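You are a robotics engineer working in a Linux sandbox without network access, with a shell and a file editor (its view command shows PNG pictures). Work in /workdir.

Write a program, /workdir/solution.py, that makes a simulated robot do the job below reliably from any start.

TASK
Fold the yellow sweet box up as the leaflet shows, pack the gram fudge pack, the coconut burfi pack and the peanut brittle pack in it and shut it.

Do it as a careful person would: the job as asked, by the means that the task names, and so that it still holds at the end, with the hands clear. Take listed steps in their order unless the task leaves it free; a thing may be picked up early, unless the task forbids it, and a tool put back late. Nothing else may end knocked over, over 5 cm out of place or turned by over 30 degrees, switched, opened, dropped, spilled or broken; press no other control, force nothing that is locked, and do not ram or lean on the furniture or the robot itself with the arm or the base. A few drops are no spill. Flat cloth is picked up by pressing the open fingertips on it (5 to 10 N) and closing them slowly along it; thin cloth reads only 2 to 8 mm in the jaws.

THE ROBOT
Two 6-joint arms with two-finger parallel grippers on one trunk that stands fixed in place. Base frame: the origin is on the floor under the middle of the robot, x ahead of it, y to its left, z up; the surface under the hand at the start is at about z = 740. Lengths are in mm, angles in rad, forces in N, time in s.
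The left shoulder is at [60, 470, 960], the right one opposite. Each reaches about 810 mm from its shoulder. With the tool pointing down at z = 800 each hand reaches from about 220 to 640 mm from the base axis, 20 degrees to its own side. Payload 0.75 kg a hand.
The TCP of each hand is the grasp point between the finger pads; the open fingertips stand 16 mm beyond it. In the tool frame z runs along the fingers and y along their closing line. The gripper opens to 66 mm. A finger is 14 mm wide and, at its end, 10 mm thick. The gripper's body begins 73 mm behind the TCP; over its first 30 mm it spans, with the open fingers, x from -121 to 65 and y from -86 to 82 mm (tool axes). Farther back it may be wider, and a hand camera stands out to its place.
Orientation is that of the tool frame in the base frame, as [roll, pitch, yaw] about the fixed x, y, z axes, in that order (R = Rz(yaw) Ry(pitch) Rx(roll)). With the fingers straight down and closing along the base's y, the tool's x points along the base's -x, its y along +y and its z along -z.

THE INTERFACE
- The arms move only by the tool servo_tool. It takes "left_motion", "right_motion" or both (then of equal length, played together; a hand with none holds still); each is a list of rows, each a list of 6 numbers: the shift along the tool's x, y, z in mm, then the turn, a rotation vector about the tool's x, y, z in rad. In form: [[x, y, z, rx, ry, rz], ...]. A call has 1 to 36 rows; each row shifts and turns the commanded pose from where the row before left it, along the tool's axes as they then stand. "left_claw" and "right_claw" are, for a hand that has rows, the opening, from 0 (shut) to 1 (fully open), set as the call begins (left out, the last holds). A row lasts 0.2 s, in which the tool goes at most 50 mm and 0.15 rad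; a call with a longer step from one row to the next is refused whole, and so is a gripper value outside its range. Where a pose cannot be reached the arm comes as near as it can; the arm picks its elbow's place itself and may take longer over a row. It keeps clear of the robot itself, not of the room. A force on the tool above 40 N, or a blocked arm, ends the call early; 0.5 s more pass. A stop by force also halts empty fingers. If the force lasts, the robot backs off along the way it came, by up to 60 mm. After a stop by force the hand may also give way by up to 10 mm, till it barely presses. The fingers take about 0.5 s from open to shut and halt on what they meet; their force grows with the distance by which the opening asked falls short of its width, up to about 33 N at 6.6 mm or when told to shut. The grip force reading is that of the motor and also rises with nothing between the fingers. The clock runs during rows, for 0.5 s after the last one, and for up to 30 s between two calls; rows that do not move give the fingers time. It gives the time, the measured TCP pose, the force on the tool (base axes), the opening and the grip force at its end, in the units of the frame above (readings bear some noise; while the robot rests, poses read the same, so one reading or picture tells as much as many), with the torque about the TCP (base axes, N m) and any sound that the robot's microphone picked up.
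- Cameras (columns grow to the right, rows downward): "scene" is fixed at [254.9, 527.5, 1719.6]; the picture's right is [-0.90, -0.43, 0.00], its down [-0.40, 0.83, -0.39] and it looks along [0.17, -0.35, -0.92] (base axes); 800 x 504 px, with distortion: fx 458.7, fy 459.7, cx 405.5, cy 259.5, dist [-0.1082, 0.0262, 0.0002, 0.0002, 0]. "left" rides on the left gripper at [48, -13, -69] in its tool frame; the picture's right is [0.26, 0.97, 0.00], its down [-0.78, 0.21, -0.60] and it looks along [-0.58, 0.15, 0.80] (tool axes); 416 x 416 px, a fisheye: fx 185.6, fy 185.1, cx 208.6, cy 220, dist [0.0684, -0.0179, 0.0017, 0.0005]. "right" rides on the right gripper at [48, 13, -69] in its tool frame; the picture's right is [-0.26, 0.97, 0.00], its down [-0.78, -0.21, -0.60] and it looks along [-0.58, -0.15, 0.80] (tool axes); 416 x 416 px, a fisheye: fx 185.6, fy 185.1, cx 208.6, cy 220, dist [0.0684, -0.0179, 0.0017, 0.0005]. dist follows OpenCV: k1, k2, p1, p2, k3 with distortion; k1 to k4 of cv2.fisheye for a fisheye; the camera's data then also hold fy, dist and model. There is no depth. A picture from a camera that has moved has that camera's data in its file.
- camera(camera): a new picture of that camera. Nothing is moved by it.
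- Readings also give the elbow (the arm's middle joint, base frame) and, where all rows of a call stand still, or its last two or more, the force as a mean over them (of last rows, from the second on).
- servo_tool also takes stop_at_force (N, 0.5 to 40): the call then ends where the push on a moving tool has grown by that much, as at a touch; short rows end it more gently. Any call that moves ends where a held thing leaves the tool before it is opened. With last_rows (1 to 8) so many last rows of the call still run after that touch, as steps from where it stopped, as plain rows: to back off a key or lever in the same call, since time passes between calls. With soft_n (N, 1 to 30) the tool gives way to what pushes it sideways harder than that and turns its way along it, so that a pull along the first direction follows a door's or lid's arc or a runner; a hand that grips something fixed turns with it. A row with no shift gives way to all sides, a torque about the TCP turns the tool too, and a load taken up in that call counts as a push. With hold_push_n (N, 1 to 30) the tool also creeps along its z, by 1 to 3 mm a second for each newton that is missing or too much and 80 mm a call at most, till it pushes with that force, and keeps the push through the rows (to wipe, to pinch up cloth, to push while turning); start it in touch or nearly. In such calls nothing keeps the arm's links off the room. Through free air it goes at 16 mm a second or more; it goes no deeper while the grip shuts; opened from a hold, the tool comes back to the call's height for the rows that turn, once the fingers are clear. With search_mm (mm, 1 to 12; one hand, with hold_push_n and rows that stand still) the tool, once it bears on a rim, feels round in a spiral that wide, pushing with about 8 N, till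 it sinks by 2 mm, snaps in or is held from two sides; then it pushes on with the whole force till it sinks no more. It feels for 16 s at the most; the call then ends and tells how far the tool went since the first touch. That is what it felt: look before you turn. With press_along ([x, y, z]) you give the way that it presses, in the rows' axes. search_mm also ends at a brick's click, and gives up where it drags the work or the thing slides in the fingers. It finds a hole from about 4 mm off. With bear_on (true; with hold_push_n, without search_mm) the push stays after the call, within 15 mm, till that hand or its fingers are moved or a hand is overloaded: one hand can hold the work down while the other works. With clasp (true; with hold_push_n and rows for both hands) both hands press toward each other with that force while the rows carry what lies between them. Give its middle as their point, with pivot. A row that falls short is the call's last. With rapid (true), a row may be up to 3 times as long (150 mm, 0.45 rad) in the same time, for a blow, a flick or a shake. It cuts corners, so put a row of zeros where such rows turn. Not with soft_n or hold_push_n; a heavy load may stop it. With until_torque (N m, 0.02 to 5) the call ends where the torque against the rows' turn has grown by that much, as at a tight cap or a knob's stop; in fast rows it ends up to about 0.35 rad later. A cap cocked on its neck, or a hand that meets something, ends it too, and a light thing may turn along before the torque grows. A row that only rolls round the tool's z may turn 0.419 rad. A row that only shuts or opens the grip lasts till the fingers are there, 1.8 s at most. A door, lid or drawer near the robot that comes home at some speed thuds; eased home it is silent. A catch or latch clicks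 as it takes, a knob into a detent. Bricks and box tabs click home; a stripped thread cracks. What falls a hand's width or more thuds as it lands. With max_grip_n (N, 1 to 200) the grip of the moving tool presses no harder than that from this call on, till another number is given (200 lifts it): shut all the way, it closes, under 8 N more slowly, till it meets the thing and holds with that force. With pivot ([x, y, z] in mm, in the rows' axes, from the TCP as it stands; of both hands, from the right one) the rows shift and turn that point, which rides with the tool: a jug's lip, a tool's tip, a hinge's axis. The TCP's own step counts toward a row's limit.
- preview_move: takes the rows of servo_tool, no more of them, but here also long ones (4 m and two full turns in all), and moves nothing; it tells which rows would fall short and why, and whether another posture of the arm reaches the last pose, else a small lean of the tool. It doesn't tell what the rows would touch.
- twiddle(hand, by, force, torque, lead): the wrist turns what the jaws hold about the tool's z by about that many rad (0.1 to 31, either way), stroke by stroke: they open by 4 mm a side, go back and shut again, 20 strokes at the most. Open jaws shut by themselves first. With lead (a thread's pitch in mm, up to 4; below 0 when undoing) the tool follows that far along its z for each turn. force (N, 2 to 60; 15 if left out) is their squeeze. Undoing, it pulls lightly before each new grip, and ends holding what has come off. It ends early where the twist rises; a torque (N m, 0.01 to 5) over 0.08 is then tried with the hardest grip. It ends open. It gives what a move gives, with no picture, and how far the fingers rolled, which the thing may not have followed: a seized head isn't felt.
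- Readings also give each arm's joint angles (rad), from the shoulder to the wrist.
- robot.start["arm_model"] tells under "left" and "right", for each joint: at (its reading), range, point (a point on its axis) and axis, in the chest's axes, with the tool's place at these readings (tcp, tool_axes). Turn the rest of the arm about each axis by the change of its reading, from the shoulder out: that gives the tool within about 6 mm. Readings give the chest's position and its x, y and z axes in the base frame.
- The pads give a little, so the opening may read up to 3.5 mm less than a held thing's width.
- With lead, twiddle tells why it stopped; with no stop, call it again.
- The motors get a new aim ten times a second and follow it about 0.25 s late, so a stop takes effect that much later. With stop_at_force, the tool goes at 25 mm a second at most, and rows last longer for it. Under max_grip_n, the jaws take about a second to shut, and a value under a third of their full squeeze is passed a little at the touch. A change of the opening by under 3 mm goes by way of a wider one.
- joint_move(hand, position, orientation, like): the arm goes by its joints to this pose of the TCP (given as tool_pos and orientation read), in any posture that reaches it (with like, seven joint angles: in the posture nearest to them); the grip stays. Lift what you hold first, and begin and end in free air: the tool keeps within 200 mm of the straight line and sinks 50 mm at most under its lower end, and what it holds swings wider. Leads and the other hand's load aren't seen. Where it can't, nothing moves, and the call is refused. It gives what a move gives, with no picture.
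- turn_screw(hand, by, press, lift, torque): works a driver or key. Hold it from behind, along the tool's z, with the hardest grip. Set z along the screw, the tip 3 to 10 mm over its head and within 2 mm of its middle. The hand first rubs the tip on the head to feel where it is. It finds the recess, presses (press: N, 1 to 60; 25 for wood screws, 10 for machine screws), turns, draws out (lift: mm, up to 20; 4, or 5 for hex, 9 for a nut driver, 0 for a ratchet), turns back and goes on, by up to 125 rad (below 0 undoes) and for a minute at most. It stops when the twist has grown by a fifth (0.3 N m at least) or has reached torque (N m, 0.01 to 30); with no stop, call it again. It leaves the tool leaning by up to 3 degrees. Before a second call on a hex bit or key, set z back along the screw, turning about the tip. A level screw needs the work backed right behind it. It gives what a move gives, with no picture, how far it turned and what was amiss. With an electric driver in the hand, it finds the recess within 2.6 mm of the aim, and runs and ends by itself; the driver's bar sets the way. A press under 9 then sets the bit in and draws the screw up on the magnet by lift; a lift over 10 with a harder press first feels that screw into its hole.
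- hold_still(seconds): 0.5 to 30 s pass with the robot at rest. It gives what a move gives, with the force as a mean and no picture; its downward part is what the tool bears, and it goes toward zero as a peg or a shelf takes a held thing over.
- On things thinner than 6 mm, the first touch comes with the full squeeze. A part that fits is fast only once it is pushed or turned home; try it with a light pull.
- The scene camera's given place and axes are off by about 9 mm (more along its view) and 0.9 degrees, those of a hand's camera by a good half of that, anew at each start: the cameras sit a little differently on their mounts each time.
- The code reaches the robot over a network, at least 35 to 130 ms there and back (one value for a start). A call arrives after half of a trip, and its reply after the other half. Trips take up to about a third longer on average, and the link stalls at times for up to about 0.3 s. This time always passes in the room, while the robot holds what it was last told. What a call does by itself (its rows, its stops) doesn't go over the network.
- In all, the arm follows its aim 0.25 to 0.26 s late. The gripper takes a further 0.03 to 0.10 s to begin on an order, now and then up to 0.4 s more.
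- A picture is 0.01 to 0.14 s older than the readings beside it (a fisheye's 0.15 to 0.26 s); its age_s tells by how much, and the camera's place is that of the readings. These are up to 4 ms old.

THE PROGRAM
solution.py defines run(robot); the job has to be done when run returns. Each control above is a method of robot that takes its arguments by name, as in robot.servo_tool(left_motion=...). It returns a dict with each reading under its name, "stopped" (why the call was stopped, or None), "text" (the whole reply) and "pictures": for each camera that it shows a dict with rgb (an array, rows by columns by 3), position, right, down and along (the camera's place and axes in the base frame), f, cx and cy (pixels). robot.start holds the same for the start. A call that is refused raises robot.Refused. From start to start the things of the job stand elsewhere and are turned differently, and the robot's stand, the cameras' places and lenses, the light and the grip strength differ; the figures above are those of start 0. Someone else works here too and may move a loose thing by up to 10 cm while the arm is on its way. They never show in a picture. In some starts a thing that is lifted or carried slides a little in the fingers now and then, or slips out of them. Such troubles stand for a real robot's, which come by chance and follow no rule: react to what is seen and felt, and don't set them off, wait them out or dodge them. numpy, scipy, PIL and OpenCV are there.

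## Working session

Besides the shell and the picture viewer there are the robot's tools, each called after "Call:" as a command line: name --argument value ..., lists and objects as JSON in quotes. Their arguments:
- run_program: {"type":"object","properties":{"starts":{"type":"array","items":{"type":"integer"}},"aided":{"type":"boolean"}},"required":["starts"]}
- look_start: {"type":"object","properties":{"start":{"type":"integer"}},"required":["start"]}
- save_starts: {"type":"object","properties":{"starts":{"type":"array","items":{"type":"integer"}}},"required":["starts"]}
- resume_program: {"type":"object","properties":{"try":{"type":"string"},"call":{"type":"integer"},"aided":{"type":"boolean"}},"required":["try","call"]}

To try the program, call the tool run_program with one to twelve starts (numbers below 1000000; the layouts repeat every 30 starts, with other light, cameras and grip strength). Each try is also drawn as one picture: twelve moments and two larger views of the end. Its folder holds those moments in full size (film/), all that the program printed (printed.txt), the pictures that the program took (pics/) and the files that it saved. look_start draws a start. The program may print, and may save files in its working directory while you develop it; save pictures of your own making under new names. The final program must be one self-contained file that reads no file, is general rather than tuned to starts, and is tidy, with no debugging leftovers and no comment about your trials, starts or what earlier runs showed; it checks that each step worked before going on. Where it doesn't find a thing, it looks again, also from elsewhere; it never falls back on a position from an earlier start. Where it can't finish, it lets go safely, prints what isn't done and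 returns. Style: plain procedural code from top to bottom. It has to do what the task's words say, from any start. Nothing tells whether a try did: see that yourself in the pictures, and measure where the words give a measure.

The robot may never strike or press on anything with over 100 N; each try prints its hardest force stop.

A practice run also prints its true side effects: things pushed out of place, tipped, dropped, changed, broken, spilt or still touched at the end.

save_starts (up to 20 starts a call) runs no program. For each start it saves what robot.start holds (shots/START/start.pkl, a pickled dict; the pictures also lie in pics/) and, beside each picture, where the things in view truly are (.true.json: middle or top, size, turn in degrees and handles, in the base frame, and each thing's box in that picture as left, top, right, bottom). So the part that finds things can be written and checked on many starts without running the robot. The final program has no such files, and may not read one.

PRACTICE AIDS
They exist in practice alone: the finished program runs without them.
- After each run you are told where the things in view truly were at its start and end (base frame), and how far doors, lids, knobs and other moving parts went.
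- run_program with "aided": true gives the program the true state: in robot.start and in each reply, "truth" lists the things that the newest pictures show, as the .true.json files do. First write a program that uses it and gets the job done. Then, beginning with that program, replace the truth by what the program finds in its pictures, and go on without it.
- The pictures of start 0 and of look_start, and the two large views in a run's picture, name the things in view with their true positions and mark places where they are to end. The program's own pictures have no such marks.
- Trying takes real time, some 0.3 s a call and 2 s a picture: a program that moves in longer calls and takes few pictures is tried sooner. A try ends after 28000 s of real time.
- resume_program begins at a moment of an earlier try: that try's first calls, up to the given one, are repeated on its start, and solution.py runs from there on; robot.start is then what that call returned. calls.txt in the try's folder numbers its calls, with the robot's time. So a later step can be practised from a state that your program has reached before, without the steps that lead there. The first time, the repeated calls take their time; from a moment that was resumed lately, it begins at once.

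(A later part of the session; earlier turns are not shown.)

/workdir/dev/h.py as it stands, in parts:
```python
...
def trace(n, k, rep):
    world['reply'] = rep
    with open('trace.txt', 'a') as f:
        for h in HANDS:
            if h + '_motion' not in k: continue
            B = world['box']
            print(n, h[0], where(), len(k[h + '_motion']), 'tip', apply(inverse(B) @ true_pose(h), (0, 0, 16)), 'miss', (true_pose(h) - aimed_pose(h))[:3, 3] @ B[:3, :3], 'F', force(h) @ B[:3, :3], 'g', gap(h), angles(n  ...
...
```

```bash
cd /workdir; cut -c1-230 runs/070_start36/log.txt | tail -22; echo; cut -c1-230 runs/070_start40/log.txt | tail -22; for s in 29 58 41 45 53 54 55 46 2 40; do echo -n "$s: "; ./sl 070_start$s 900; done
```

```text
03 c129 t213 slide_toward (329 235 -82)  A 0.99 ERR 0 2 -0
04 c160 t254 slide_toward (329 236 -83)  A 0.99 ERR -0 2 -0
05 c191 t294 slide_toward (328 245 -86)  A 0.99 ERR 0 1 0
06 c206 t313 hold_box (327 241 -86)  A 0.99 ERR 1 2 0
07 c226 t354 lift_wing (326 240 -86)  A 0.99 ERR -0 1 -0
08 c245 t395 lift_wing (327 239 -87)  A 0.99 ERR -0 1 -0
09 c266 t437 lift_wing (330 239 -88) lw=39 A 0.99 ERR 1 1 -0
10 c294 t504 overfold_back_wall (327 239 -87) b=90 lbe=-37 lw=-3 rbe=-36 A 0.98 ERR 1 2 -0
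11 c328 t552 slide_toward (418 250 -84) b=87 lid=-3 lbe=-37 rbe=-36 A 0.99 ERR 0 2 0
12 c360 t592 slide_toward (430 248 -85) b=87 lid=-3 lbe=-37 rbe=-36 A 0.99 ERR 0 2 -0
13 c389 t629 slide_toward (435 248 -86) b=86 lbe=-36 lw=-3 rbe=-36 A 0.99 ERR 0 2 -0
14 c404 t648 hold_box (432 245 -86) b=87 lbe=-36 lw=-3 rbe=-36 A 0.99 ERR 0 2 0
15 c425 t683 lift_front_wall (449 243 -90) f=22 b=87 lbe=-36 rbe=-36 A 0.99 ERR 1 2 0
16 c444 t725 overfold_front_wall (453 242 -91) f=89 b=86 lbe=-36 lw=-3 rbe=-36 A 0.98 ERR -0 2 0
17 c460 t780 fold_in (452 242 -91) f=88 b=83 lbe=91 rbe=-36 A 0.98 ERR 1 2 0
18 c476 t832 fold_in (453 242 -91) f=76 b=84 lid=-3 lfe=87 lbe=92 rbe=-36 A 0.99 ERR 0 2 0
19 c496 t868 lift_flap (453 241 -91) f=76 b=84 lid=-4 lfe=87 lbe=92 lw=-3 rbe=-36 A 0.99 ERR 1 1 0
20 c517 t906 lift_flap (453 240 -91) f=76 b=84 lid=-4 lfe=87 lbe=92 lw=-3 rbe=-36 A 0.99 ERR 1 2 0
21 c538 t944 lift_flap (453 240 -91) f=76 b=84 lid=-4 lfe=87 lbe=92 lw=-3 rbe=-36 A 0.99 ERR 1 2 0
22 c558 t982 lift_flap (454 240 -91) f=76 b=83 lfe=87 lbe=91 rbe=-35 A 0.99 ERR 1 2 0
23 c579 t1021 lift_flap (453 239 -91) f=76 b=84 lid=-4 lfe=87 lbe=92 lw=-3 rbe=-36 A 0.99 ERR 1 2 1
END c587 t1040 f=75 b=83 lfe=87 lbe=91 lw=-3 rbe=-37 | box [454, 240, 741] yaw -91 tilt 0

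30 c686 t1363 roll_side (356 196 64) f=86 b=90 lid=-6 lw=90 ro=90 rt=82 ri=96 rfe=95 rbe=91 A 0.98 ERR 0 0 0
31 c703 t1393 seat_side (356 195 65) f=86 b=87 lw=92 ro=90 rt=90 ri=112 rfe=96 rbe=96 A 0.98 ERR 0 1 1 rfe=96/90
32 c718 t1444 fold_in (355 194 65) f=86 b=89 lid=-3 lw=93 rw=92 A 0.99 ERR -0 -1 -0
33 c743 t1500 carry_box (404 341 -64) f=86 b=89 lw=90 rw=91 A 0.98 ERR 1 1 1
  pack04 c750 take gram (511 90 166) ERR -1 2 -0 z 753 tilt 0
  held c761 0 true [-1.7  0.4 -2.6]
  STOP 765 row 7 (left hand): the force on the tool passed its limit at 56 N  pack_box>put_in>lower_pack
  STOP 766 row 6 (left hand): the force on the tool passed its limit at 45 N  pack_box>put_in>lower_pack
34 c786 t1577 pack_box (369 470 -63) f=87 b=90 lid=-4 lw=90 rw=88 A 0.98,0.98 ERR 0 0 0
  pack05 c786 pack_box gram (385 309 20) ERR 1 2 0 z 749 tilt 180
  pack06 c793 take gram (386 309 21) ERR 1 2 1 z 749 tilt 180
  held c802 6 true [ 2.5  0.2 -8.1]
35 c821 t1637 pack_box (365 475 -68) f=86 b=90 lid=-4 lw=89 rw=87 A 0.92 ERR 1 1 0
  pack07 c821 pack_box gram (348 528 23) ERR -1 1 -0 z 751 tilt 180
  pack08 c828 take coconut (486 17 168) ERR -1 0 -1 z 753 tilt 0
36 c844 t1677 pack_box (364 474 -68) f=86 b=90 lid=-4 lw=89 rw=87 A 0.92 ERR 1 1 0
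  pack09 c844 pack_box coconut None 
  pack10 c852 find_packs coconut (479 12 155) ERR -1 -5 -13 z 753 tilt 0
  pack11 c859 take coconut (480 18 168) ERR 0 1 -0 z 753 tilt 0
  pack12 c882 take coconut (319 60 123) ERR -1 1 0 z 749 tilt 0
  held c891 2 true [-0.3  0.9 -2.9]
END c903 t1759 f=86 b=89 lid=-3 lo=90 lt=96 li=84 lfe=90 lbe=90 lw=90 ro=90 rt=94 ri=86 rfe=90 rbe=90 rw=89 | box [361, 478, 741] yaw -67 tilt 0
29: (398 sl h lift_wing of_back sl sl h lift_front of_front sl h fi fi LF RF n_front CT n_front ROLL n_front CT n_front ROLL seat fi carry h fi fi LF RF CT [STOP773] ROLL seat fi carry pack_box pack_box pack_box bend_tuck shut_lid END c1081 t2042 f=85 b=91 lid=91 t=88 lo=90 lt=95 li=84 lfe=90 lbe=90 lw=93 ro=90 rt=93 ri=86 rfe=90 rbe=90 rw=91 | box [392, 347, 741] yaw -69 tilt 0
58: (346 sl sl h lift_wing of_back sl sl h lift_front of_front fi fi LF RF n_front CT [STOP435] ROLL seat fi carry h fi fi LF RF CT ROLL seat fi carry pack_box pack_box [STOP837] pack_box pack_box bend_tuck shut_lid END c969 t1823 f=85 b=91 lid=91 t=88 lo=90 lt=95 li=85 lfe=90 lbe=90 lw=89 ro=90 rt=94 ri=86 rfe=90 rbe=90 rw=89 | box [396, 347, 741] yaw -67 tilt 0
41: (308 sl h lift_wing of_back [STOP180] sl sl h lift_front of_front fi fi LF RF n_front CT [STOP406] [STOP409] ROLL seat fi carry h fi fi LF RF CT h ROLL seat fi carry pack_box pack_box pack_box bend_tuck shut_lid END c947 t1803 f=86 b=91 lid=91 t=89 lo=90 lt=95 li=84 lfe=90 lbe=90 lw=92 ro=90 rt=94 ri=86 rfe=90 rbe=90 rw=91 | box [428, 369, 741] yaw -63 tilt 0
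45: (307 sl h lift_wing lift_wing of_back sl sl h lift_front of_front fi fi LF [STOP356] RF n_front CT [STOP426] [STOP427] [STOP430] ROLL seat fi carry h fi fi LF RF CT [STOP628] [STOP629] ROLL seat fi carry pack_box pack_box pack_box pack_box bend_tuck shut_lid END c969 t1888 f=85 b=91 lid=91 t=88 lo=90 lt=95 li=84 lfe=90 lbe=90 lw=93 ro=90 rt=94 ri=86 rfe=90 rbe=90 rw=92 | box [414, 352, 741] yaw -69 tilt 0
53: (380 sl h lift_wing of_back sl sl h lift_front of_front sl h fi fi LF RF n_front CT n_front ROLL seat fi carry h fi fi LF RF CT [STOP679] ROLL seat fi carry pack_box pack_box pack_box fi fi bend_tuck shut_lid END c1010 t1985 f=85 b=91 lid=91 t=88 lo=90 lt=95 li=84 lfe=90 lbe=90 lw=96 ro=90 rt=94 ri=86 rfe=90 rbe=90 rw=89 | box [423, 352, 741] yaw -64 tilt 0
54: (343 sl sl h lift_wing of_back sl sl sl h lift_front of_front fi fi LF RF n_front CT ROLL seat fi carry h fi fi LF RF CT h ROLL seat fi carry [STOP760] [STOP761] pack_box pack_box pack_box fi bend_tuck [STOP950] shut_lid END c972 t1884 f=87 b=91 lid=91 t=89 lo=90 lt=95 li=84 lfe=90 lbe=90 lw=94 ro=90 rt=92 ri=87 rfe=90 rbe=90 rw=89 | box [411, 444, 741] yaw -59 tilt 0
55: (363 sl sl h lift_wing of_back sl sl h lift_front of_front fi fi LF RF n_front CT [STOP428] [STOP431] ROLL seat fi carry h fi fi LF RF CT ROLL seat fi carry pack_box pack_box pack_box pack_box bend_tuck shut_lid END c963 t1823 f=86 b=91 lid=91 t=88 lo=90 lt=95 li=84 lfe=90 lbe=90 lw=92 ro=90 rt=94 ri=86 rfe=90 rbe=90 rw=92 | box [430, 366, 741] yaw -67 tilt 0
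46: (415 sl h lift_wing of_back sl sl h lift_front of_front fi fi LF RF n_front CT ROLL seat fi carry h fi fi LF RF CT [STOP608] ROLL seat fi carry pack_box pack_box pack_box bend_tuck shut_lid END c910 t1819 f=85 b=90 lid=92 t=88 lo=90 lt=95 li=84 lfe=90 lbe=90 lw=90 ro=90 rt=94 ri=86 rfe=90 rbe=90 rw=90 | box [426, 355, 741] yaw -68 tilt 0
2: (382 sl sl sl h lift_wing of_back sl sl h lift_front of_front sl h of_front fi fi LF RF n_front [STOP492] [STOP503] ROLL CT [STOP578] ROLL n_front CT ROLL seat fi carry h fi fi LF RF CT ROLL seat fi carry pack_box pack_box pack_box fi bend_tuck shut_lid END c1177 t2195 f=85 b=91 lid=91 t=88 lo=90 lt=94 li=85 lfe=90 lbe=90 lw=91 ro=90 rt=91 ri=88 rfe=90 rbe=90 rw=96 | box [437, 356, 741] yaw -63 tilt 0
40: (265 sl h lift_wing of_back sl [STOP209] sl sl sl h [STOP306] lift_front of_front fi fi LF RF n_front CT [STOP461] ROLL seat fi carry h fi fi LF RF CT h ROLL seat fi carry [STOP765] [STOP766] pack_box pack_box pack_box END c903 t1759 f=86 b=89 lid=-3 lo=90 lt=96 li=84 lfe=90 lbe=90 lw=90 ro=90 rt=94 ri=86 rfe=90 rbe=90 rw=89 | box [361, 478, 741] yaw -67 tilt 0
```

```bash
cd /workdir; cat tr; ./tr 070_start40 752 770 230; echo; grep -E "STOP|pack|held|^3[0-9]" runs/070_start54/log.txt | tail -24 | cut -c1-200; ./tr 070_start54 750 765 230
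```

```text
#!/bin/bash
# tr RUNDIR FROM TO [WIDTH]
awk -v a=$2 -v b=$3 '$1>=a && $1<=b' /workdir/runs/$1/trace.txt | grep -v 'observe' | sed -E 's/  */ /g; s/\[ /[/g; s/ \]/]/g; s/ [a-z_>]*>([a-z_]*) / \1 /; s/\.0,/,/g; s/\.0\]/]/g' | cut -c1-${4:-170}
752 l settle 1 tip [255. -30.9 40.7] miss [1.5 2.6 -2.3] F [17.8 8.5 -4.1] g 59.9 f=86 b=90 ro=90 rt=94 ri=86 rfe=90 rbe=90 rw=91 | box [401, 345, 741] yaw -64 tilt 0
753 l settle 1 tip [253. -34.7 40.8] miss [-0.4 -1. -2.2] F [17.9 7.7 -4.4] g 59.9 f=86 b=90 ro=90 rt=94 ri=86 rfe=90 rbe=90 rw=91 | box [401, 345, 741] yaw -64 tilt 0
754 l settle 1 tip [251.3 -34.8 43.9] miss [-2. -1.2 0.9] F [-3.4 -1. -4.6] g 59.9 f=86 b=90 ro=90 rt=94 ri=86 rfe=90 rbe=90 rw=91 | box [401, 345, 741] yaw -64 tilt 0
755 l take 5 tip [254. -33.3 12.7] miss [0.6 0.3 4.7] F [4. 2.3 3.2] g 59.9 f=86 b=90 ro=90 rt=94 ri=86 rfe=90 rbe=90 rw=91 | box [401, 345, 741] yaw -64 tilt 0
756 l set_grip 3 tip [253.4 -33.8 10.6] miss [0. -0.2 2.6] F [-12.6 -5.4 2.7] g 41.4 f=86 b=90 ro=90 rt=94 ri=86 rfe=90 rbe=90 rw=91 | box [401, 345, 741] yaw -64 tilt 0
757 l take 4 tip [249.7 -36.1 63.5] miss [-3.5 -2.5 -4.5] F [-1.8 0.1 -6.8] g 41.4 f=86 b=90 ro=90 rt=94 ri=86 rfe=90 rbe=90 rw=91 | box [401, 345, 741] yaw -64 tilt 0
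758 l swing 11 tip [42.5 -85.7 131.] miss [2.5 3. -3.] F [10. 4.3 -2.6] g 41.4 f=86 b=90 lw=90 ro=90 rt=94 ri=86 rfe=90 rbe=90 rw=99 | box [370, 394, 741] yaw -68 tilt 0
759 l put_in 3 tip [1.9 -30. 101.2] miss [2. 1.8 -4.9] F [2.1 1.4 4.8] g 41.4 f=86 b=90 lt=96 ro=90 rt=94 ri=86 rfe=90 rbe=90 rw=102 | box [373, 442, 741] yaw -62 tilt 0
762 l lower_pack 1 tip [1.1 -27.6 87.4] miss [1.2 1.3 -3.7] F [2.6 -0.4 3.9] g 41.4 f=86 b=90 lt=96 ro=90 rt=94 ri=86 rfe=90 rbe=90 rw=100 | box [372, 444, 741] yaw -61 tilt 0
763 l settle 1 tip [-1.4 -27.3 89.7] miss [-1.3 1.6 -1.5] F [7.3 4.6 -5.9] g 41.4 f=86 b=90 lt=96 ro=90 rt=94 ri=86 rfe=90 rbe=90 rw=98 | box [371, 446, 741] yaw -61 tilt 0
764 l settle 1 tip [-0.7 -29.8 91.5] miss [-0.7 -0.8 0.4] F [6.1 3.6 -7.1] g 41.4 f=86 b=90 lt=96 ro=90 rt=94 ri=86 rfe=90 rbe=90 rw=96 | box [371, 447, 741] yaw -61 tilt 0
765 l lower_pack 7 tip [-18.7 -22.6 66.9] miss [28.4 2.8 32.8] F [2.1 -0.1 6.4] g 41.4 f=86 b=90 lid=-5 lt=96 lfe=90 ro=90 rt=94 ri=86 rfe=91 rbe=90 rw=91 | box [368, 459, 741] yaw -60 tilt 0
766 l lower_pack 13 tip [-17.2 -20.6 65.1] miss [33.6 3.6 51.] F [-0.6 -0.1 0.3] g 41.7 f=86 b=89 lid=-6 lt=96 lfe=90 ro=90 rt=94 ri=86 rfe=90 rbe=90 rw=89 | box [368, 459, 741] yaw -60 tilt 0
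767 l set_grip 3 tip [-17.8 -21.6 65.2] miss [-0.5 -1. 0.1] F [-0.3 0.1 -2.2] g 49.3 f=86 b=89 lid=-6 lt=96 lfe=90 ro=90 rt=94 ri=86 rfe=90 rbe=90 rw=87 | box [368, 459, 741] yaw -60 tilt 0
768 l lower_pack 9 tip [0.1 -32.2 106.3] miss [0.2 -0.2 0.2] F [0.8 -1.1 -6.8] g 49.3 f=86 b=89 lid=-3 lt=96 ro=90 rt=94 ri=86 rfe=90 rbe=90 rw=86 | box [365, 474, 741] yaw -63 tilt 0
769 l put_in 3 tip [39.9 -86.9 135.4] miss [-0.1 2. 1.4] F [-1.1 0.3 -6.6] g 49.3 f=86 b=89 lid=-3 lfe=90 ro=90 rt=94 ri=86 rfe=90 rbe=90 rw=86 | box [365, 474, 741] yaw -63 tilt 0

31 c698 t1341 seat_side (363 190 62) f=87 b=89 lw=98 ro=89 rt=90 ri=113 rfe=94 rbe=94 A 0.99 ERR 1 -1 -0 lt=87/96
32 c713 t1392 fold_in (363 189 61) f=87 b=91 lid=-4 lw=97 rw=89 A 0.99 ERR 1 -2 -0 lt=87/96
33 c738 t1448 carry_box (405 339 -64) f=87 b=92 lid=-3 lw=94 rw=90 A 0.99 ERR 2 2 0 lt=87/96 li=90/84 rt=105/93
  pack04 c745 take gram (448 11 174) ERR 0 1 1 z 753 tilt 0
  held c756 -4 true [ 1.5  0.8 -2.8]
  STOP 760 row 6 (left hand): the force on the tool passed its limit at 41 N  pack_box>put_in>lower_pack
  STOP 761 row 7 (left hand): the force on the tool passed its limit at 48 N  pack_box>put_in>lower_pack
34 c781 t1522 pack_box (382 449 -59) f=90 b=91 lid=-4 lw=76 rw=89 A 0.94,0.95 ERR 1 1 0 lt=87/96 li=90/84 rt=105/93 ri=73/87
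  pack05 c781 pack_box gram (427 310 11) ERR 29 -43 -14 z 824 tilt 3
  pack06 c788 take gram (411 375 26) ERR 13 22 1 z 824 tilt 3
  pack07 c796 take coconut (438 -64 168) ERR 4 1 -0 z 753 tilt 0
  pack08 c817 take coconut (318 43 64) ERR 0 2 -0 z 749 tilt 0
  held c828 2 true [-1.3  0.6 -6.5]
35 c846 t1627 pack_box (394 429 -59) f=89 b=91 lw=76 rw=95 A 0.87 ERR 2 1 1 lt=87/96 li=90/84 rw=95/88
  pack09 c846 pack_box coconut (421 404 30) ERR 2 -1 -0 z 751 tilt 0
  pack10 c853 take peanut (426 -138 172) ERR 4 1 0 z 753 tilt 0
  pack11 c875 take peanut (321 43 62) ERR -0 3 -0 z 749 tilt 0
  held c886 4 true [ 2.5  0.9 -4.5]
36 c901 t1714 pack_box (396 430 -59) f=87 b=94 lid=-7 lw=76 rw=88 A 0.87 ERR 4 2 0 lt=87/96 li=90/84 rt=105/93
  pack12 c901 pack_box peanut (405 440 54) ERR 10 0 19 z 763 tilt 90
37 c914 t1753 fold_in (397 430 -59) f=87 b=93 lid=-6 lw=93 rw=87 A 0.87 ERR 4 2 1 lt=87/96 li=90/84 rt=105/93
38 c935 t1804 bend_tuck (422 447 -60) f=89 b=88 lid=9 t=40 lw=94 rw=84 A 0.85 ERR 1 -0 0 lid=9/3 lt=88/95 li=90/84 rt=105/93
  STOP 950 row 2 (left hand): the force on the tool passed its limit at 43 N  shut_box>shut_lid
39 c964 t1868 shut_lid (413 445 -59) f=88 b=91 lid=89 t=92 lw=94 rw=84 A 0.99 ERR 2 3 0 lt=88/95 li=90/84 rt=105/92
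750 l take 5 tip [299.7 -126.8 11.6] miss [0.9 1.2 3.6] F [2.9 0.4 3.7] g 59.9 f=87 b=91 lid=-3 ro=90 rt=93 ri=87 rfe=90 rbe=90 rw=88 | box [403, 338, 741] yaw -64 tilt 0
751 l set_grip 3 tip [299.7 -126.6 11.1] miss [0.8 1.4 3.1] F [-4.4 -1.7 4.2] g 41.0 f=87 b=91 lid=-3 ro=90 rt=93 ri=87 rfe=90 rbe=90 rw=88 | box [403, 338, 741] yaw -64 tilt 0
752 l take 4 tip [297.7 -127.9 64.8] miss [-1. 0.2 -3.2] F [4.8 1.9 -5.4] g 41.0 f=87 b=91 lid=-3 ro=90 rt=93 ri=87 rfe=90 rbe=90 rw=88 | box [403, 338, 741] yaw -64 tilt 0
753 l swing 12 tip [43.7 -83.7 130.4] miss [3.5 5.1 -3.6] F [9.2 3.6 -2.6] g 41.0 f=87 b=91 lid=-3 lw=93 ro=90 rt=93 ri=87 rfe=90 rbe=90 rw=99 | box [376, 387, 741] yaw -69 tilt 0
754 l put_in 3 tip [4.1 -27.8 101.] miss [4. 4.1 -5.1] F [1.1 1. 3.3] g 41.0 f=87 b=91 lid=-3 lt=96 ro=90 rt=93 ri=87 rfe=90 rbe=90 rw=100 | box [380, 433, 741] yaw -58 tilt 0
757 l lower_pack 1 tip [3.8 -28.4 86.5] miss [3.7 4.5 -4.6] F [1.3 2.3 3.1] g 41.0 f=87 b=91 lid=-3 lt=96 ro=90 rt=93 ri=87 rfe=90 rbe=90 rw=98 | box [380, 434, 741] yaw -58 tilt 0
758 l settle 1 tip [1. -32.5 88.2] miss [1. 0.5 -2.9] F [6.8 6.1 -5.6] g 41.0 f=87 b=91 lid=-3 lt=96 ro=90 rt=93 ri=87 rfe=90 rbe=90 rw=89 | box [379, 435, 741] yaw -58 tilt 0
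759 l settle 1 tip [0.8 -33.4 90.8] miss [0.8 -0.4 -0.3] F [6.7 6.6 -5.3] g 41.0 f=87 b=91 lid=-3 lt=96 ro=90 rt=93 ri=87 rfe=90 rbe=90 rw=88 | box [379, 435, 741] yaw -58 tilt 0
760 l lower_pack 7 tip [-9.9 -30.4 80.8] miss [36.9 -1.1 46.8] F [-2.1 -0.1 2.6] g 42.0 f=87 b=91 lid=-3 lt=96 lfe=90 ro=90 rt=93 ri=87 rfe=91 rbe=90 rw=88 | box [382, 438, 742] yaw -58 tilt 1
761 l lower_pack 16 tip [-7.3 -28.4 78.9] miss [43. -0.3 65.] F [-1.7 -1.5 2.3] g 41.6 f=87 b=91 lid=-3 lt=96 lfe=90 ro=90 rt=94 ri=87 rfe=90 rbe=90 rw=88 | box [382, 438, 744] yaw -58 tilt 2
762 l set_grip 3 tip [-7.4 -28.2 79.1] miss [-0. 0.2 0.2] F [-2.5 -2.1 -1.8] g 49.8 f=87 b=91 lid=-3 lt=96 lfe=90 ro=90 rt=93 ri=87 rfe=90 rbe=90 rw=88 | box [382, 438, 741] yaw -58 tilt 0
763 l lower_pack 10 tip [0.9 -31.1 107.3] miss [0.9 0.8 1.2] F [0.4 -1. -5.3] g 49.8 f=88 b=91 lid=-3 lt=96 ro=90 rt=93 ri=87 rfe=90 rbe=90 rw=88 | box [380, 445, 741] yaw -58 tilt 0
764 l put_in 3 tip [39.4 -87. 134.2] miss [-0.6 1.8 0.2] F [-0.3 0.4 -6.3] g 49.8 f=88 b=91 lid=-3 lfe=90 ro=90 rt=93 ri=87 rfe=90 rbe=90 rw=88 | box [380, 445, 741] yaw -58 tilt 0
```

```bash
cd /workdir; ./tr 070_start36 476 520 200
```

```text
477 l swing 8 tip [-254. -6.7 64.4] miss [4.5 3.2 -0.9] F [1.2 -9.5 2.2] g 0.0 lfe=87 lbe=91 rbe=-37 | box [453, 240, 741] yaw -91 tilt 0
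478 l set_down 3 tip [-254.5 -4.2 5.7] miss [3.8 5.7 -0.6] F [-0.7 1.3 4.6] g 0.0 lfe=87 lbe=91 rbe=-37 | box [453, 240, 741] yaw -91 tilt 0
479 l settle 1 tip [-257.4 -9.5 3.7] miss [1.2 0.6 -2.6] F [-1.6 11.3 -6.4] g 0.0 lfe=87 lbe=91 rbe=-37 | box [453, 240, 741] yaw -91 tilt 0
480 l settle 1 tip [-259.3 -9.9 6.9] miss [-0.5 0.1 0.6] F [-1.6 10. -6.5] g 0.0 lfe=87 lbe=91 rbe=-37 | box [453, 240, 741] yaw -91 tilt 0
481 l set_down 2 tip [-258.6 -13.4 0.6] miss [0.1 -3.2 0.3] F [0.1 -3.6 4.4] g 0.0 lfe=87 lbe=91 rbe=-37 | box [453, 240, 741] yaw -91 tilt 0
482 l press 2 tip [-258.6 -12.2 -0.5] miss [0.1 -2.2 -0.8] F [0.3 2.2 4.1] g 0.0 lfe=87 lbe=91 rbe=-37 | box [453, 240, 741] yaw -91 tilt 0
483 l press 3 tip [-251.2 -14.9 -0.9] miss [7.2 -4.7 -1.2] F [-13.1 -3.2 2.1] g 0.0 lfe=87 lbe=91 rbe=-37 | box [451, 240, 741] yaw -91 tilt 0
484 l lift_edge 5 tip [-250.4 -12.8 -1.4] miss [0.1 -2.8 -0.7] F [-19.5 2.3 6.3] g 0.0 lfe=87 lbe=91 rbe=-37 | box [452, 239, 741] yaw -91 tilt 0
485 l lift_edge 28 tip [-196.6 -13.3 60.9] miss [20.7 -3.3 -0.6] F [-0.9 0.4 -8.1] g 0.0 lfe=87 lbe=91 lw=-3 rbe=-37 | box [452, 238, 741] yaw -91 tilt 0
487 l crease_up 5 tip [-267.1 -13.5 60.8] miss [0.6 -3.5 -2.3] F [1.3 -10.1 2.3] g 0.0 lfe=87 rbe=-37 | box [452, 238, 741] yaw -91 tilt 0
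488 l crease_up 4 tip [-268.9 -15.5 150.6] miss [-1.2 -5.4 -2.6] F [-0.5 -0.2 -6.4] g 0.0 lw=-3 rbe=-37 | box [452, 238, 741] yaw -91 tilt 0
497 l swing 8 tip [-255.5 -2.7 64.4] miss [3. 7.3 -0.9] F [0.5 -9.5 2.4] g 0.0 lfe=87 lw=-3 rbe=-37 | box [452, 239, 741] yaw -91 tilt 0
498 l set_down 3 tip [-255.8 -1.2 7.2] miss [2.6 8.8 0.9] F [0.2 2.2 4.6] g 0.0 lfe=87 lbe=91 rbe=-37 | box [452, 239, 741] yaw -91 tilt 0
499 l settle 1 tip [-257.6 -12.7 2.] miss [1. -2.6 -4.3] F [-0.4 10.7 -6.1] g 0.0 lfe=87 lbe=91 rbe=-37 | box [452, 239, 741] yaw -91 tilt 0
500 l settle 1 tip [-258.5 -11.2 6.] miss [0.2 -1.3 -0.3] F [-0.3 4.2 -7.] g 0.0 lfe=87 lbe=91 rbe=-37 | box [452, 239, 741] yaw -91 tilt 0
501 l settle 1 tip [-258.8 -11.4 6.4] miss [-0.1 -1.4 0.1] F [0.2 -6.2 2.2] g 0.0 lfe=87 lbe=91 rbe=-37 | box [452, 239, 741] yaw -91 tilt 0
502 l set_down 2 tip [-258.1 -10.7 1.3] miss [0.7 -0.8 1.] F [1.2 -4.4 3.9] g 0.0 lfe=87 lbe=91 rbe=-37 | box [452, 239, 741] yaw -91 tilt 0
503 l press 2 tip [-257.9 -11.5 -0.4] miss [0.8 -1.5 -0.7] F [-1.1 2.8 4.2] g 0.0 lfe=87 lbe=91 rbe=-37 | box [452, 239, 741] yaw -91 tilt 0
504 l press 2 tip [-251.6 -12. -0.5] miss [6.9 -2. -0.8] F [-14.8 1.6 1.4] g 0.0 lfe=87 lbe=91 rbe=-37 | box [452, 239, 741] yaw -91 tilt 0
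505 l lift_edge 5 tip [-251.2 -12. -1.] miss [-0.7 -2. -0.4] F [-20.2 -2.1 5.3] g 0.0 lfe=87 lbe=91 rbe=-37 | box [452, 238, 741] yaw -91 tilt 0
506 l lift_edge 28 tip [-195. -12.9 60.6] miss [22.3 -2.8 -0.9] F [0.1 -0.3 -7.2] g 0.0 lfe=87 lbe=91 lw=-3 rbe=-37 | box [452, 238, 741] yaw -91 tilt 0
508 l crease_up 5 tip [-265.7 -11.6 61.5] miss [2. -1.5 -1.7] F [2.2 -10.4 2.] g 0.0 lfe=87 rbe=-37 | box [452, 238, 741] yaw -91 tilt 0
509 l crease_up 4 tip [-267.9 -14.1 150.3] miss [-0.2 -4.1 -2.9] F [-0.3 -1.4 -6.9] g 0.0 lw=-3 rbe=-37 | box [452, 238, 741] yaw -91 tilt 0
518 l swing 8 tip [-258.2 -7.4 64.2] miss [0.3 2.6 -1.1] F [0.3 -8.9 2.9] g 0.0 lfe=87 lbe=91 rbe=-37 | box [452, 238, 741] yaw -91 tilt 0
519 l set_down 3 tip [-257.9 -3.1 7.1] miss [0.5 6.8 0.8] F [-0.5 2.3 5.3] g 0.0 lfe=87 lbe=91 rbe=-37 | box [452, 238, 741] yaw -91 tilt 0
520 l settle 1 tip [-254.7 -10.6 2.8] miss [3.9 -0.5 -3.5] F [-2.3 10.6 -6.1] g 0.0 lfe=87 lbe=91 rbe=-37 | box [452, 238, 741] yaw -91 tilt 0
```

```bash
cd /workdir; grep -n "CARD *=" src/*.py; cat > dev/lifts.py <<'E'
import sys,re,glob,numpy as np
def vec(l,k):
    m=re.search(k+r' \[([^\]]*)\]',l); return np.array([float(x) for x in m.group(1).split()])
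for d in sys.argv[2:]:
    L=[l for l in open(d+'/trace.txt') if ' l ' in l[:9]]
    for i,l in enumerate(L):
        if sys.argv[1] in l and re.search(r'lift_edge (2[0-9]) tip',l):
            a=L[i-1]; p=L[i-2]; b=re.search(r'box \[(\d+), (\d+), \d+\] yaw (-?\d+)',a); b0=re.search(r'box \[(\d+), (\d+), \d+\] yaw (-?\d+)',L[i-4]); b1=re.search(r'box \[(\d+), (\d+), \d+\] yaw (-?\d+)',l)
            m=vec(l,'miss'); ok=np.linalg.norm(m[:2])<12
            print(d[5:].replace('_start',':'),l.split()[0],'OK ' if ok else 'BAD',b0.groups() if b0 else '',b1.groups() if b1 else '','tip',vec(p,'tip'),vec(a,'tip'),'F',vec(a,'F'),'miss',m)
E
python3 dev/lifts.py lift_flap runs/070_start* runs/069_start* | sed -E "s/'//g; s/  */ /g" | awk '{print}' | grep -E "\(4[0-9][0-9], " | cut -c1-170
```

```text
src/b_cam.py:121:CARD = 1.6
070:2 429 BAD (459, 298, -92) (460, 297, -93) tip [-251.7 -8.3 -0.9] [-251.2 -8.1 -0.8] F [-19.5 7.2 1.1] miss [20.8 2.9 -0.2]
070:29 367 BAD (468, 303, -90) (469, 302, -90) tip [-2.525e+02 -1.120e+01 2.000e-01] [-252.2 -11. 0.3] F [-21.1 6. 4. ] miss [23. -2.2 -0.6]
070:36 485 BAD (453, 240, -91) (452, 238, -91) tip [-251.2 -14.9 -0.9] [-250.4 -12.8 -1.4] F [-19.5 2.3 6.3] miss [20.7 -3.3 -0.6]
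070:36 506 BAD (452, 239, -91) (452, 238, -91) tip [-251.6 -12. -0.5] [-251.2 -12. -1. ] F [-20.2 -2.1 5.3] miss [22.3 -2.8 -0.9]
070:36 527 BAD (452, 238, -91) (452, 238, -91) tip [-251.9 -12.4 -0.9] [-251.2 -11.9 -1.3] F [-20.8 -1.2 5.2] miss [20.2 -3.1 -1.1]
070:36 547 BAD (452, 238, -91) (453, 238, -91) tip [-251.5 -11. -2.1] [-251.5 -11.6 -2. ] F [-19.3 -0.6 6.8] miss [21.3 -1.2 1.2]
070:36 568 BAD (453, 238, -91) (452, 237, -90) tip [-2.524e+02 -1.560e+01 -1.000e-01] [-252.1 -14.7 -0.9] F [-21.2 -1.4 4.5] miss [22.3 -5.2 -0.6]
070:40 375 BAD (457, 366, -111) (457, 366, -111) tip [-253.1 -5.5 0.6] [-252.6 -4.6 4.7] F [-26.5 10.2 -2.7] miss [23.4 12.7 -0.8]
070:41 320 BAD (447, 305, -91) (449, 304, -91) tip [-252. -8.4 -0. ] [-2.517e+02 -8.500e+00 -1.000e-01] F [-20.7 3.9 -4. ] miss [22.2 5.4 5.8]
070:45 338 BAD (457, 301, -92) (457, 301, -92) tip [-2.556e+02 -9.000e+00 2.000e-01] [-2.528e+02 -8.600e+00 2.000e-01] F [-21.3 7.7 3.2] miss [19.5 3.3 0.1]
070:46 320 BAD (478, 292, -93) (479, 291, -93) tip [-251.7 -9.3 0.4] [-2.515e+02 -7.900e+00 2.000e-01] F [-19.6 5.8 -1.4] miss [25.2 1.5 1. ]
070:5 364 BAD (461, 318, -88) (462, 318, -88) tip [-253.8 -11. -0.7] [-251.8 -10. -0.6] F [-20.4 0.9 9.8] miss [20.5 2.5 -0. ]
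070:53 372 BAD (458, 250, -88) (460, 248, -89) tip [-254. -10.4 -0. ] [-2.52e+02 -9.60e+00 1.00e-01] F [-18. -5.2 14.4] miss [19. 1.7 -0.2]
070:54 365 BAD (452, 320, -91) (453, 319, -91) tip [-2.529e+02 -9.300e+00 -2.000e-01] [-2.526e+02 -8.900e+00 -2.000e-01] F [-23.5 7.4 -1.4] miss [21.2 4.1 0.8]
070:55 344 BAD (467, 318, -93) (468, 317, -93) tip [-254.1 -8.4 -0. ] [-252.1 -8.1 0.3] F [-20.8 6.9 -3.5] miss [22. 6.7 0.9]
070:58 350 BAD (446, 297, -90) (447, 296, -90) tip [-252.9 -11. 0.3] [-252.8 -10.7 0.3] F [-22. 7. 6.2] miss [20.1 -0.9 2. ]
069:12 437 BAD (454, 306, -91) (455, 305, -91) tip [-256.7 -7.8 -0.9] [-251.6 -6.8 -0.5] F [-20. 6.7 2.8] miss [21.2 4.8 0.2]
069:15 331 BAD (454, 296, -91) (454, 296, -91) tip [-258.8 -8.2 0.7] [-252.7 -7. 0.7] F [-20.7 4.9 8. ] miss [23.8 2.3 -2. ]
069:15 352 BAD (454, 296, -91) (455, 296, -92) tip [-253.9 -8.3 0.9] [-252.3 -8. 0.8] F [-21.1 6.1 3.4] miss [24.2 4.6 2.2]
069:2 367 BAD (459, 300, -92) (461, 299, -92) tip [-2.518e+02 -1.030e+01 -2.000e-01] [-251.5 -10.4 -0.6] F [-20.3 5.6 -3.1] miss [22.8 0.6 2. ]
069:20 534 BAD (461, 295, -87) (463, 294, -88) tip [-253.4 -12. -0.4] [-251.6 -11.7 -0.4] F [-20.1 -1.5 10.6] miss [20.1 0.6 1.7]
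069:22 315 BAD (465, 296, -94) (466, 296, -94) tip [-254.1 -8.6 -0. ] [-2.525e+02 -8.500e+00 1.000e-01] F [-21.5 5.2 0. ] miss [21.9 2.7 -2.1]
069:23 319 BAD (450, 251, -89) (451, 249, -89) tip [-253.2 -8.9 0.5] [-252.3 -8.5 0.4] F [-19.7 0.9 10.5] miss [20.3 -1.1 1.1]
069:23 339 BAD (451, 249, -89) (452, 248, -90) tip [-252.6 -10.2 0.4] [-252.4 -10. 0.3] F [-20.2 3. 15.3] miss [19.1 -1.9 1. ]
069:24 400 BAD (451, 320, -91) (452, 320, -91) tip [-253.2 -9.8 -0.3] [-252.3 -9.3 -0.5] F [-22.2 6.4 -1.7] miss [21.5 3.9 0.7]
069:27 365 BAD (458, 304, -92) (459, 304, -92) tip [-2.542e+02 -7.800e+00 1.000e-01] [-251.9 -7.7 -0.3] F [-20.5 8.2 1.1] miss [21.8 5.3 0.5]
069:5 401 BAD (463, 316, -93) (464, 316, -93) tip [-251.9 -8.5 1. ] [-251.6 -8.2 0.4] F [-22. 10.6 -5.3] miss [21.5 3.5 1.9]
069:7 315 BAD (469, 295, -92) (470, 295, -93) tip [-2.53e+02 -9.30e+00 2.00e-01] [-2.526e+02 -9.200e+00 1.000e-01] F [-21.6 7.6 0.5] miss [22.9 2.2 2.4]
069:9 307 BAD (460, 299, -92) (461, 298, -92) tip [-2.526e+02 -1.000e+01 -2.000e-01] [-252.1 -9.6 -0.3] F [-21. 1.5 4.3] miss [20.8 3. 0.2]
```

```bash
cd /workdir; grep -h "^cal" runs/070_start*/log.txt | sed -E 's/.*cpu//' | paste - <(ls -d runs/070_start*)
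```

```text
 4 L [ 0.  -0.1  0.4 -1.9  0.5  1.1] R [ 0.1  0.4 -1.   1.7 -0.5  1.3]	runs/070_start2
 4 L [-1.4 -0.3  0.4  3.9  0.4 -1.2] R [ 0.1 -0.2  0.5 -0.1  0.  -5. ]	runs/070_start29
 4 L [ 1.5  0.3 -0.1 -4.1 -0.5 -1.8] R [ 0.5  0.1 -0.  -1.5 -0.2 -0.5]	runs/070_start36
 4 L [ 0.6  0.2 -0.5  0.5 -0.2 -3. ] R [ 0.   0.4 -0.1 -2.3  1.9  2.4]	runs/070_start40
 6 L [ 1.8 -0.   0.2 -3.3 -1.6  1. ] R [ 0.  -0.   0.7 -1.8  0.3 -1.3]	runs/070_start41
 6 L [-1.7 -0.3  0.4  3.8 -0.4 -0.8] R [-0.5 -0.4  0.   2.4 -0.6  0.2]	runs/070_start45
 4 L [-0.1  0.2 -0.3  0.3  0.   2.7] R [ 0.7  0.2 -0.3 -1.8 -0.5 -1. ]	runs/070_start46
 4 L [ 1.8 -0.3  0.5 -4.8  0.  -0.3] R [ 1.4  0.2  0.4 -4.1 -0.6  0.7]	runs/070_start5
 4 L [-0.1  0.1 -0.2  1.   0.6 -3.8] R [-0.2  0.2 -0.1 -0.   1.  -0.9]	runs/070_start53
 4 L [ 0.4 -0.   0.1 -0.7 -0.2  1.4] R [ 0.6  0.2  0.1 -2.  -0.4 -2.9]	runs/070_start54
 4 L [-0.2  0.  -0.  -0.1  2.2 -2.4] R [ 0.9  0.6 -1.1 -1.4  1.5  2.8]	runs/070_start55
 4 L [-0.5 -0.2  0.2  2.  -1.8  2.2] R [ 0.5  0.3 -0.2 -2.  -1.3 -4.3]	runs/070_start58
```

```bash
cd /workdir; cat src/c_survey.py; cat dev/dry.py | head -70
```

```text
# ---------------------------------------------------------------- looking round

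PARK = {"left": (250, 640, 980), "right": (330, -200, 980)}


def downward(hand, position, tilt=0.0):
    """The tool pose at a position with the fingers down, tilted away from the shoulder."""
    heading = heading_from(hand, position)
    return pose(position, tool_axes(leaning(heading, tilt), leaning(heading + 90, 90)))


def heading_from(hand, point):
    return np.degrees(np.arctan2(*(np.asarray(point)[:2] - world["shoulder"][hand][:2])[::-1]))


def distance_from(hand, point):
    return np.linalg.norm(np.asarray(point)[:2] - world["shoulder"][hand][:2])


def park(hand):
    for _ in range(3):
        if swing(hand, downward(hand, PARK[hand]), grip=OPENING):
            return


def survey_poses(hand, count):
    """Poses that differ widely in every joint and from which the hand's camera sees the blank."""
    middle = apply(flat_pose(*world["place"]), (0, 40, 0))
    low, high = {"left": ((290, -150, 110), (500, 170, 190)), "right": ((280, -330, 120), (450, -60, 190))}[hand]
    random, options = np.random.default_rng(0), []
    while len(options) < 150:
        position = random.uniform(low, high) + [0, middle[1], TABLE]
        along = leaning(random.uniform(0, 360), random.uniform(0, 40 if hand == "left" else 50))
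        p = pose(position, tool_axes(along, leaning(random.uniform(0, 360), 90)))
        q = joints_for(hand, p)
        tool, _, wrist = arm_points(hand, q)
        camera = p @ world["mount"][hand]
        if (np.allclose(tool, p, atol=0.01) and np.all(q > JOINT_LOW + 0.1) and np.all(q < JOINT_HIGH - 0.1)
                and q[4] > 0.3 and abs(q[3]) < 1.1 and abs(q[5]) < 1.9 and 230 < wrist[0] < 580
                and apply(p, (-121, 0, -100))[0] < 570 and unit(middle - camera[:3, 3]) @ camera[:3, 2] > 0.85):
            options.append(q)
    options, chosen = np.array(options), [world["aim"][hand]]
    spread = options.std(0)
    for _ in range(count):
        distances = np.linalg.norm((options[:, None] - np.array(chosen)) / spread, axis=2).min(1)
        chosen.append(options[distances.argmax()])
    return [forward(hand, q) for q in sorted(chosen[1:], key=lambda q: q[5])]


def search_blank(pictures):
    """Finds the flat blank; where these pictures do not show it, looks from above with the left hand."""
    for position in (None, (380, 330, 1080), (430, 200, 1080)):
        if position:
            swing("left", downward("left", position))
            pictures = [look("left"), look("scene")]
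        *place, score = find_blank(pictures)
        if score > 0.6:
            return np.array(place)
    raise Trouble("the flat box was not found")


def table_edge(pictures):
    """The x at which the wooden table begins, or 0 if it reaches up to the robot."""
    xs = np.arange(222, 380, 2.0)
    rgb = np.hstack([top_view(picture, picture["smooth"], xs, np.arange(-100, 560, 6.0)) for picture in pictures])
    brown = np.ma.masked_where((rgb[..., 0] < 60) | (yellowness(rgb) > 0.3), np.log((rgb[..., 0] + 10) / (rgb[..., 2] + 10)))
    step = np.ma.median(brown[5:] - brown[:-5], axis=1).filled(0)
    return xs[step.argmax() + 4] if step.max() > 0.04 else 0.0


def leaflet_foot(pictures):
    """The x at which the white leaflet stands on the table, behind the blank."""
    xs, feet = np.arange(560, 840, 1.0), []
    for picture in pictures:
        blue = np.log(top_view(picture, picture["smooth"], xs, np.arange(20, 380, 4.0))[..., 2] + 10)
        step = np.median(blue[8:] - blue[:-8], axis=1)
        first = np.argmax(step > 0.5 * step.max())
        if step.max() > 0.35:
            feet.append(xs[first + step[first:first + 12].argmax() + 4])
    return np.median(feet) if feet else np.inf


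def leaflet_gap(points):
    """How far these points stay in front of the leaflet, which leans back."""
    return np.min(world["leaflet"] + 0.55 * (points[:, 2] - TABLE) - points[:, 0])


def basket_edge(pictures):
    """The y at which the blue basket begins, on the left of the blank."""
    ys, edges = np.arange(500, 900, 2.0), []
    for picture in pictures:
        red, _, blue = np.moveaxis(top_view(picture, picture["smooth"], np.arange(330, 520, 4.0), ys), -1, 0)
        on_basket = ys[np.mean(blue > 1.5 * red + 8, axis=0) > 0.5]
        if len(on_basket) > 7:
            edges.append(on_basket[0])
    return np.percentile(edges, 20) if edges else np.inf


def survey():
    """Finds the blank, looks at it from many sides and so learns where hands and cameras truly are."""
    start = {name: prepare(picture, name) for name, picture in world["robot"].start["pictures"].items()}
    world["given"] = {h: inverse(read_pose(h)) @ given_camera(start[h]) for h in HANDS}
    world["given"]["scene"] = given_camera(start["scene"])
    world["mount"], fingers = dict(world["given"]), []
    for hand in HANDS:
        shift, edges = find_fingers(start[hand], world["given"][hand])
        world["mount"][hand] = pose(shift) @ world["given"][hand]
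        fingers.append((start[hand], edges))
    for _ in range(3):
        swing("left", downward("left", (370, 380, 1070)))
        pictures = [look("left")]
        for hand in HANDS:
            park(hand)
        pictures.append(look("scene"))
        world["place"] = search_blank(pictures)
        for hand, count in (("left", 8), ("right", 6)):
            for p in survey_poses(hand, count):
                swing(hand, p)
                pictures.append(look(hand))
            park(hand)
        if card_has_moved(pictures[1], look("scene")):
            continue
        fits = calibrate(pictures, fingers)
        if all(fits.count(hand) >= 4 for hand in HANDS):
            world["aim"] = {hand: true_joints(hand) for hand in HANDS}
            world.update(box=flat_pose(*world["place"]), fold=dict(FLAT), locked=set(CREASES),
                         edge=table_edge(pictures), leaflet=leaflet_foot(pictures), basket=basket_edge(pictures))
            return
    raise Trouble("the cameras could not be matched with the flat box")


def card_has_moved(before, after):
    """Whether the card has moved between two pictures of the scene camera."""
    votes = [top_view(p, card_votes(p["smooth"]), np.arange(100, 800, 3.0), np.arange(-100, 700, 3.0)) for p in (before, after)]
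    return np.sum(cv2.erode(np.uint8(votes[0] * votes[1] < -0.9), np.ones((2, 2)))) > 60
"""kinematic dry run over the layouts: dry.py [starts]"""
import sys, pickle, traceback, glob, collections, numpy as np
src=''.join(open(f).read() for f in sorted(glob.glob('/workdir/src/[a-y]_*.py')))
G={'__name__':'dry'}; exec(compile(src,'solution.py','exec'),G)
globals().update({k:v for k,v in G.items() if k!='__name__'})
L=pickle.load(open('/workdir/tmp/layouts.pkl','rb'))
w0,_,_=pickle.load(open('/workdir/runs/010_start0/ck_cal.pkl','rb'))
FEET={s:round((f-635)/50)*50+(630 if s==3 else 635) for s,f in pickle.load(open('/workdir/tmp/feet.pkl','rb')).items()}; FEET[24]=685
BLUE=pickle.load(open('/workdir/tmp/blue.pkl','rb'))
SKIP=('run','<module>','<lambda>','repeat','move','fold_box','<dictcomp>')
def where(): return '>'.join([f.name for f in traceback.extract_stack() if f.filename=='solution.py' and f.name not in SKIP][-3:])
def grid(x,y,z): return np.array(np.meshgrid(x,y,z)).reshape(3,-1).T
OPEN={}; REP=collections.defaultdict(dict); S={}
def body(hand):
    sy=-13 if hand=='left' else 13
    return {'rail':grid([-20,20],np.linspace(-86,86,9),[-103,-73]),'fish':grid([40,65],[sy-20,sy,sy+20],[-105,-70]),'d405':grid([-121,-105,-90,-75,-60,-40],[-25,0,25],[-130,-100,-75]),'finger':np.array([(x,y*(OPEN[hand]/2+5+0.3*(16-z)),z) for x in (-7,7) for y in (-1,1) for z in (16,-10,-40)]),'motor':grid([-30,30],[-35,35],[-230,-200,-160,-120])}
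DIST=[cv2.distanceTransform(np.uint8(CHART!=i),cv2.DIST_L2,3) for i in range(len(NAMES))]
def panel_dist(P,poses):
    best=(999,None)
    for i,T in enumerate(poses):
        Q=apply(inverse(T),P); ij=np.clip(Q[:,:2]+350.5,0,699).astype(int)
        best=min(best,(np.hypot(DIST[i][ij[:,0],ij[:,1]],Q[:,2]).min(),NAMES[i]))
    return best
def parts_of(h,q):
    p,el,wr=arm_points(h,q); parts={n:apply(p,v) for n,v in body(h).items()}
    parts['forearm']=np.array([el+(wr-el)*t+d for t in np.linspace(0,1,9) for d in 30*np.vstack([np.eye(3),-np.eye(3)])])
    return parts
def play(paths,grips=None,parts=1,carrying=False,**k):
    OPEN.update(grips or {}); wh=where()
    poses=panel_poses(world['box'],[world['fold'][n] for n in CREASES])
    for h,path in paths.items():
        S['rows']+=len(path)
        for i in list(range(0,len(path),2))+[len(path)-1]:
            q=path[i]; o=[x for x in HANDS if x!=h][0]
            O=np.vstack(list(parts_of(o,paths[o][min(i,len(paths[o])-1)] if o in paths else world['aim'][o]).values()))
            for n,P in parts_of(h,q).items():
                on=np.any([np.all(np.abs(apply(inverse(k),P)[:,:2])<(60,35),1) for k in S['packs'].values()],0) if n!='finger' or 'take' not in wh else 0
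                z=(P[:,2]-np.where(P[:,0]<190,833,740+22*on)).min()
                oo=np.linalg.norm(P[:,None]-O,axis=2).min(); checks=[(n+'/other',oo,25),(n+'/leaflet',leaflet_gap(np.vstack([P[P[:,1]<480],[0,0,740]])),15),(n+'/bluetray',np.min(np.where(P[:,1]>BLUE[S['s']],P[:,2]-790,99)),10)]
                if n!='finger' or wh.endswith('swing'):
                    d,pn=panel_dist(P,poses); checks+=[(n+'/ground',z,12)]+[(n+'/'+pn,d,10)]*('slide' not in wh and 'carry' not in wh)
                for key,val,lim in checks:
                    if val<lim: r=REP[h[0],wh,key]; r[S['s']]=min(r.get(S['s'],99),round(float(val)))
        q=np.array(path); room=min((q-JOINT_LOW).min(),(JOINT_HIGH-q).min())
        if room<0.03: r=REP[h[0],wh,'room']; r[S['s']]=min(r.get(S['s'],99),round(100*room))
        world['aim'][h]=path[-1]
    return True
def press(hand,force,spot=None):
    world['push'][hand]=np.asarray(force,float)
    if spot is not None: world['spot'][hand]=np.asarray(spot,float)
def observe(**expected):
    worked={named(k.replace('_',' ')):a for k,a in expected.items()}
    if 'overfold_back' in where(): worked['back']=89
    if where().endswith('seat_side'): world['clicks']+=1
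    if where().endswith('lift_front_wall'): world['box']=pose((15,0,0))@world['box']@pose(axes=rot_z(np.radians(-3)))
    if len(sys.argv)>2 and sys.argv[2]=='n':
        if where().endswith('fold_in') and facing()>0 and 'left front ear' in worked: worked.update(back=79,front=84)
        if where().endswith('carry_box') and facing()>0: worked.update({'left wing':80,'right wing':80,'back':89})
    world['fold'].update(worked); S['obs']+=1; S['seq'].append(where().split('>')[-1]+('(%.0f %.0f %.0f)'%(*world['box'][:2,3],yaw_of(world['box'])) if 'slide' in where() or 'carry' in where() else ''))
    return G['look_round'](0)
def survey():
    world['place']=np.array(L[S['s']]['box']); world.update(box=flat_pose(*world['place']),fold=dict.fromkeys(CREASES,0.0),locked=set(CREASES),leaflet=FEET[S['s']],edge=(FEET[S['s']]-487)*(FEET[S['s']]>720),basket=BLUE[S['s']])
    swing("left", downward("left", (370, 380, 1070)))
    park("left"); park("right")
    for hand, count in (("left", 8), ("right", 6)):
        for p in survey_poses(hand, count): swing(hand, p)
        park(hand)
def find_pack(pictures,name,near=None): return S['packs'][name]
def wrap_fn(name,after):
    f=G[name]
```

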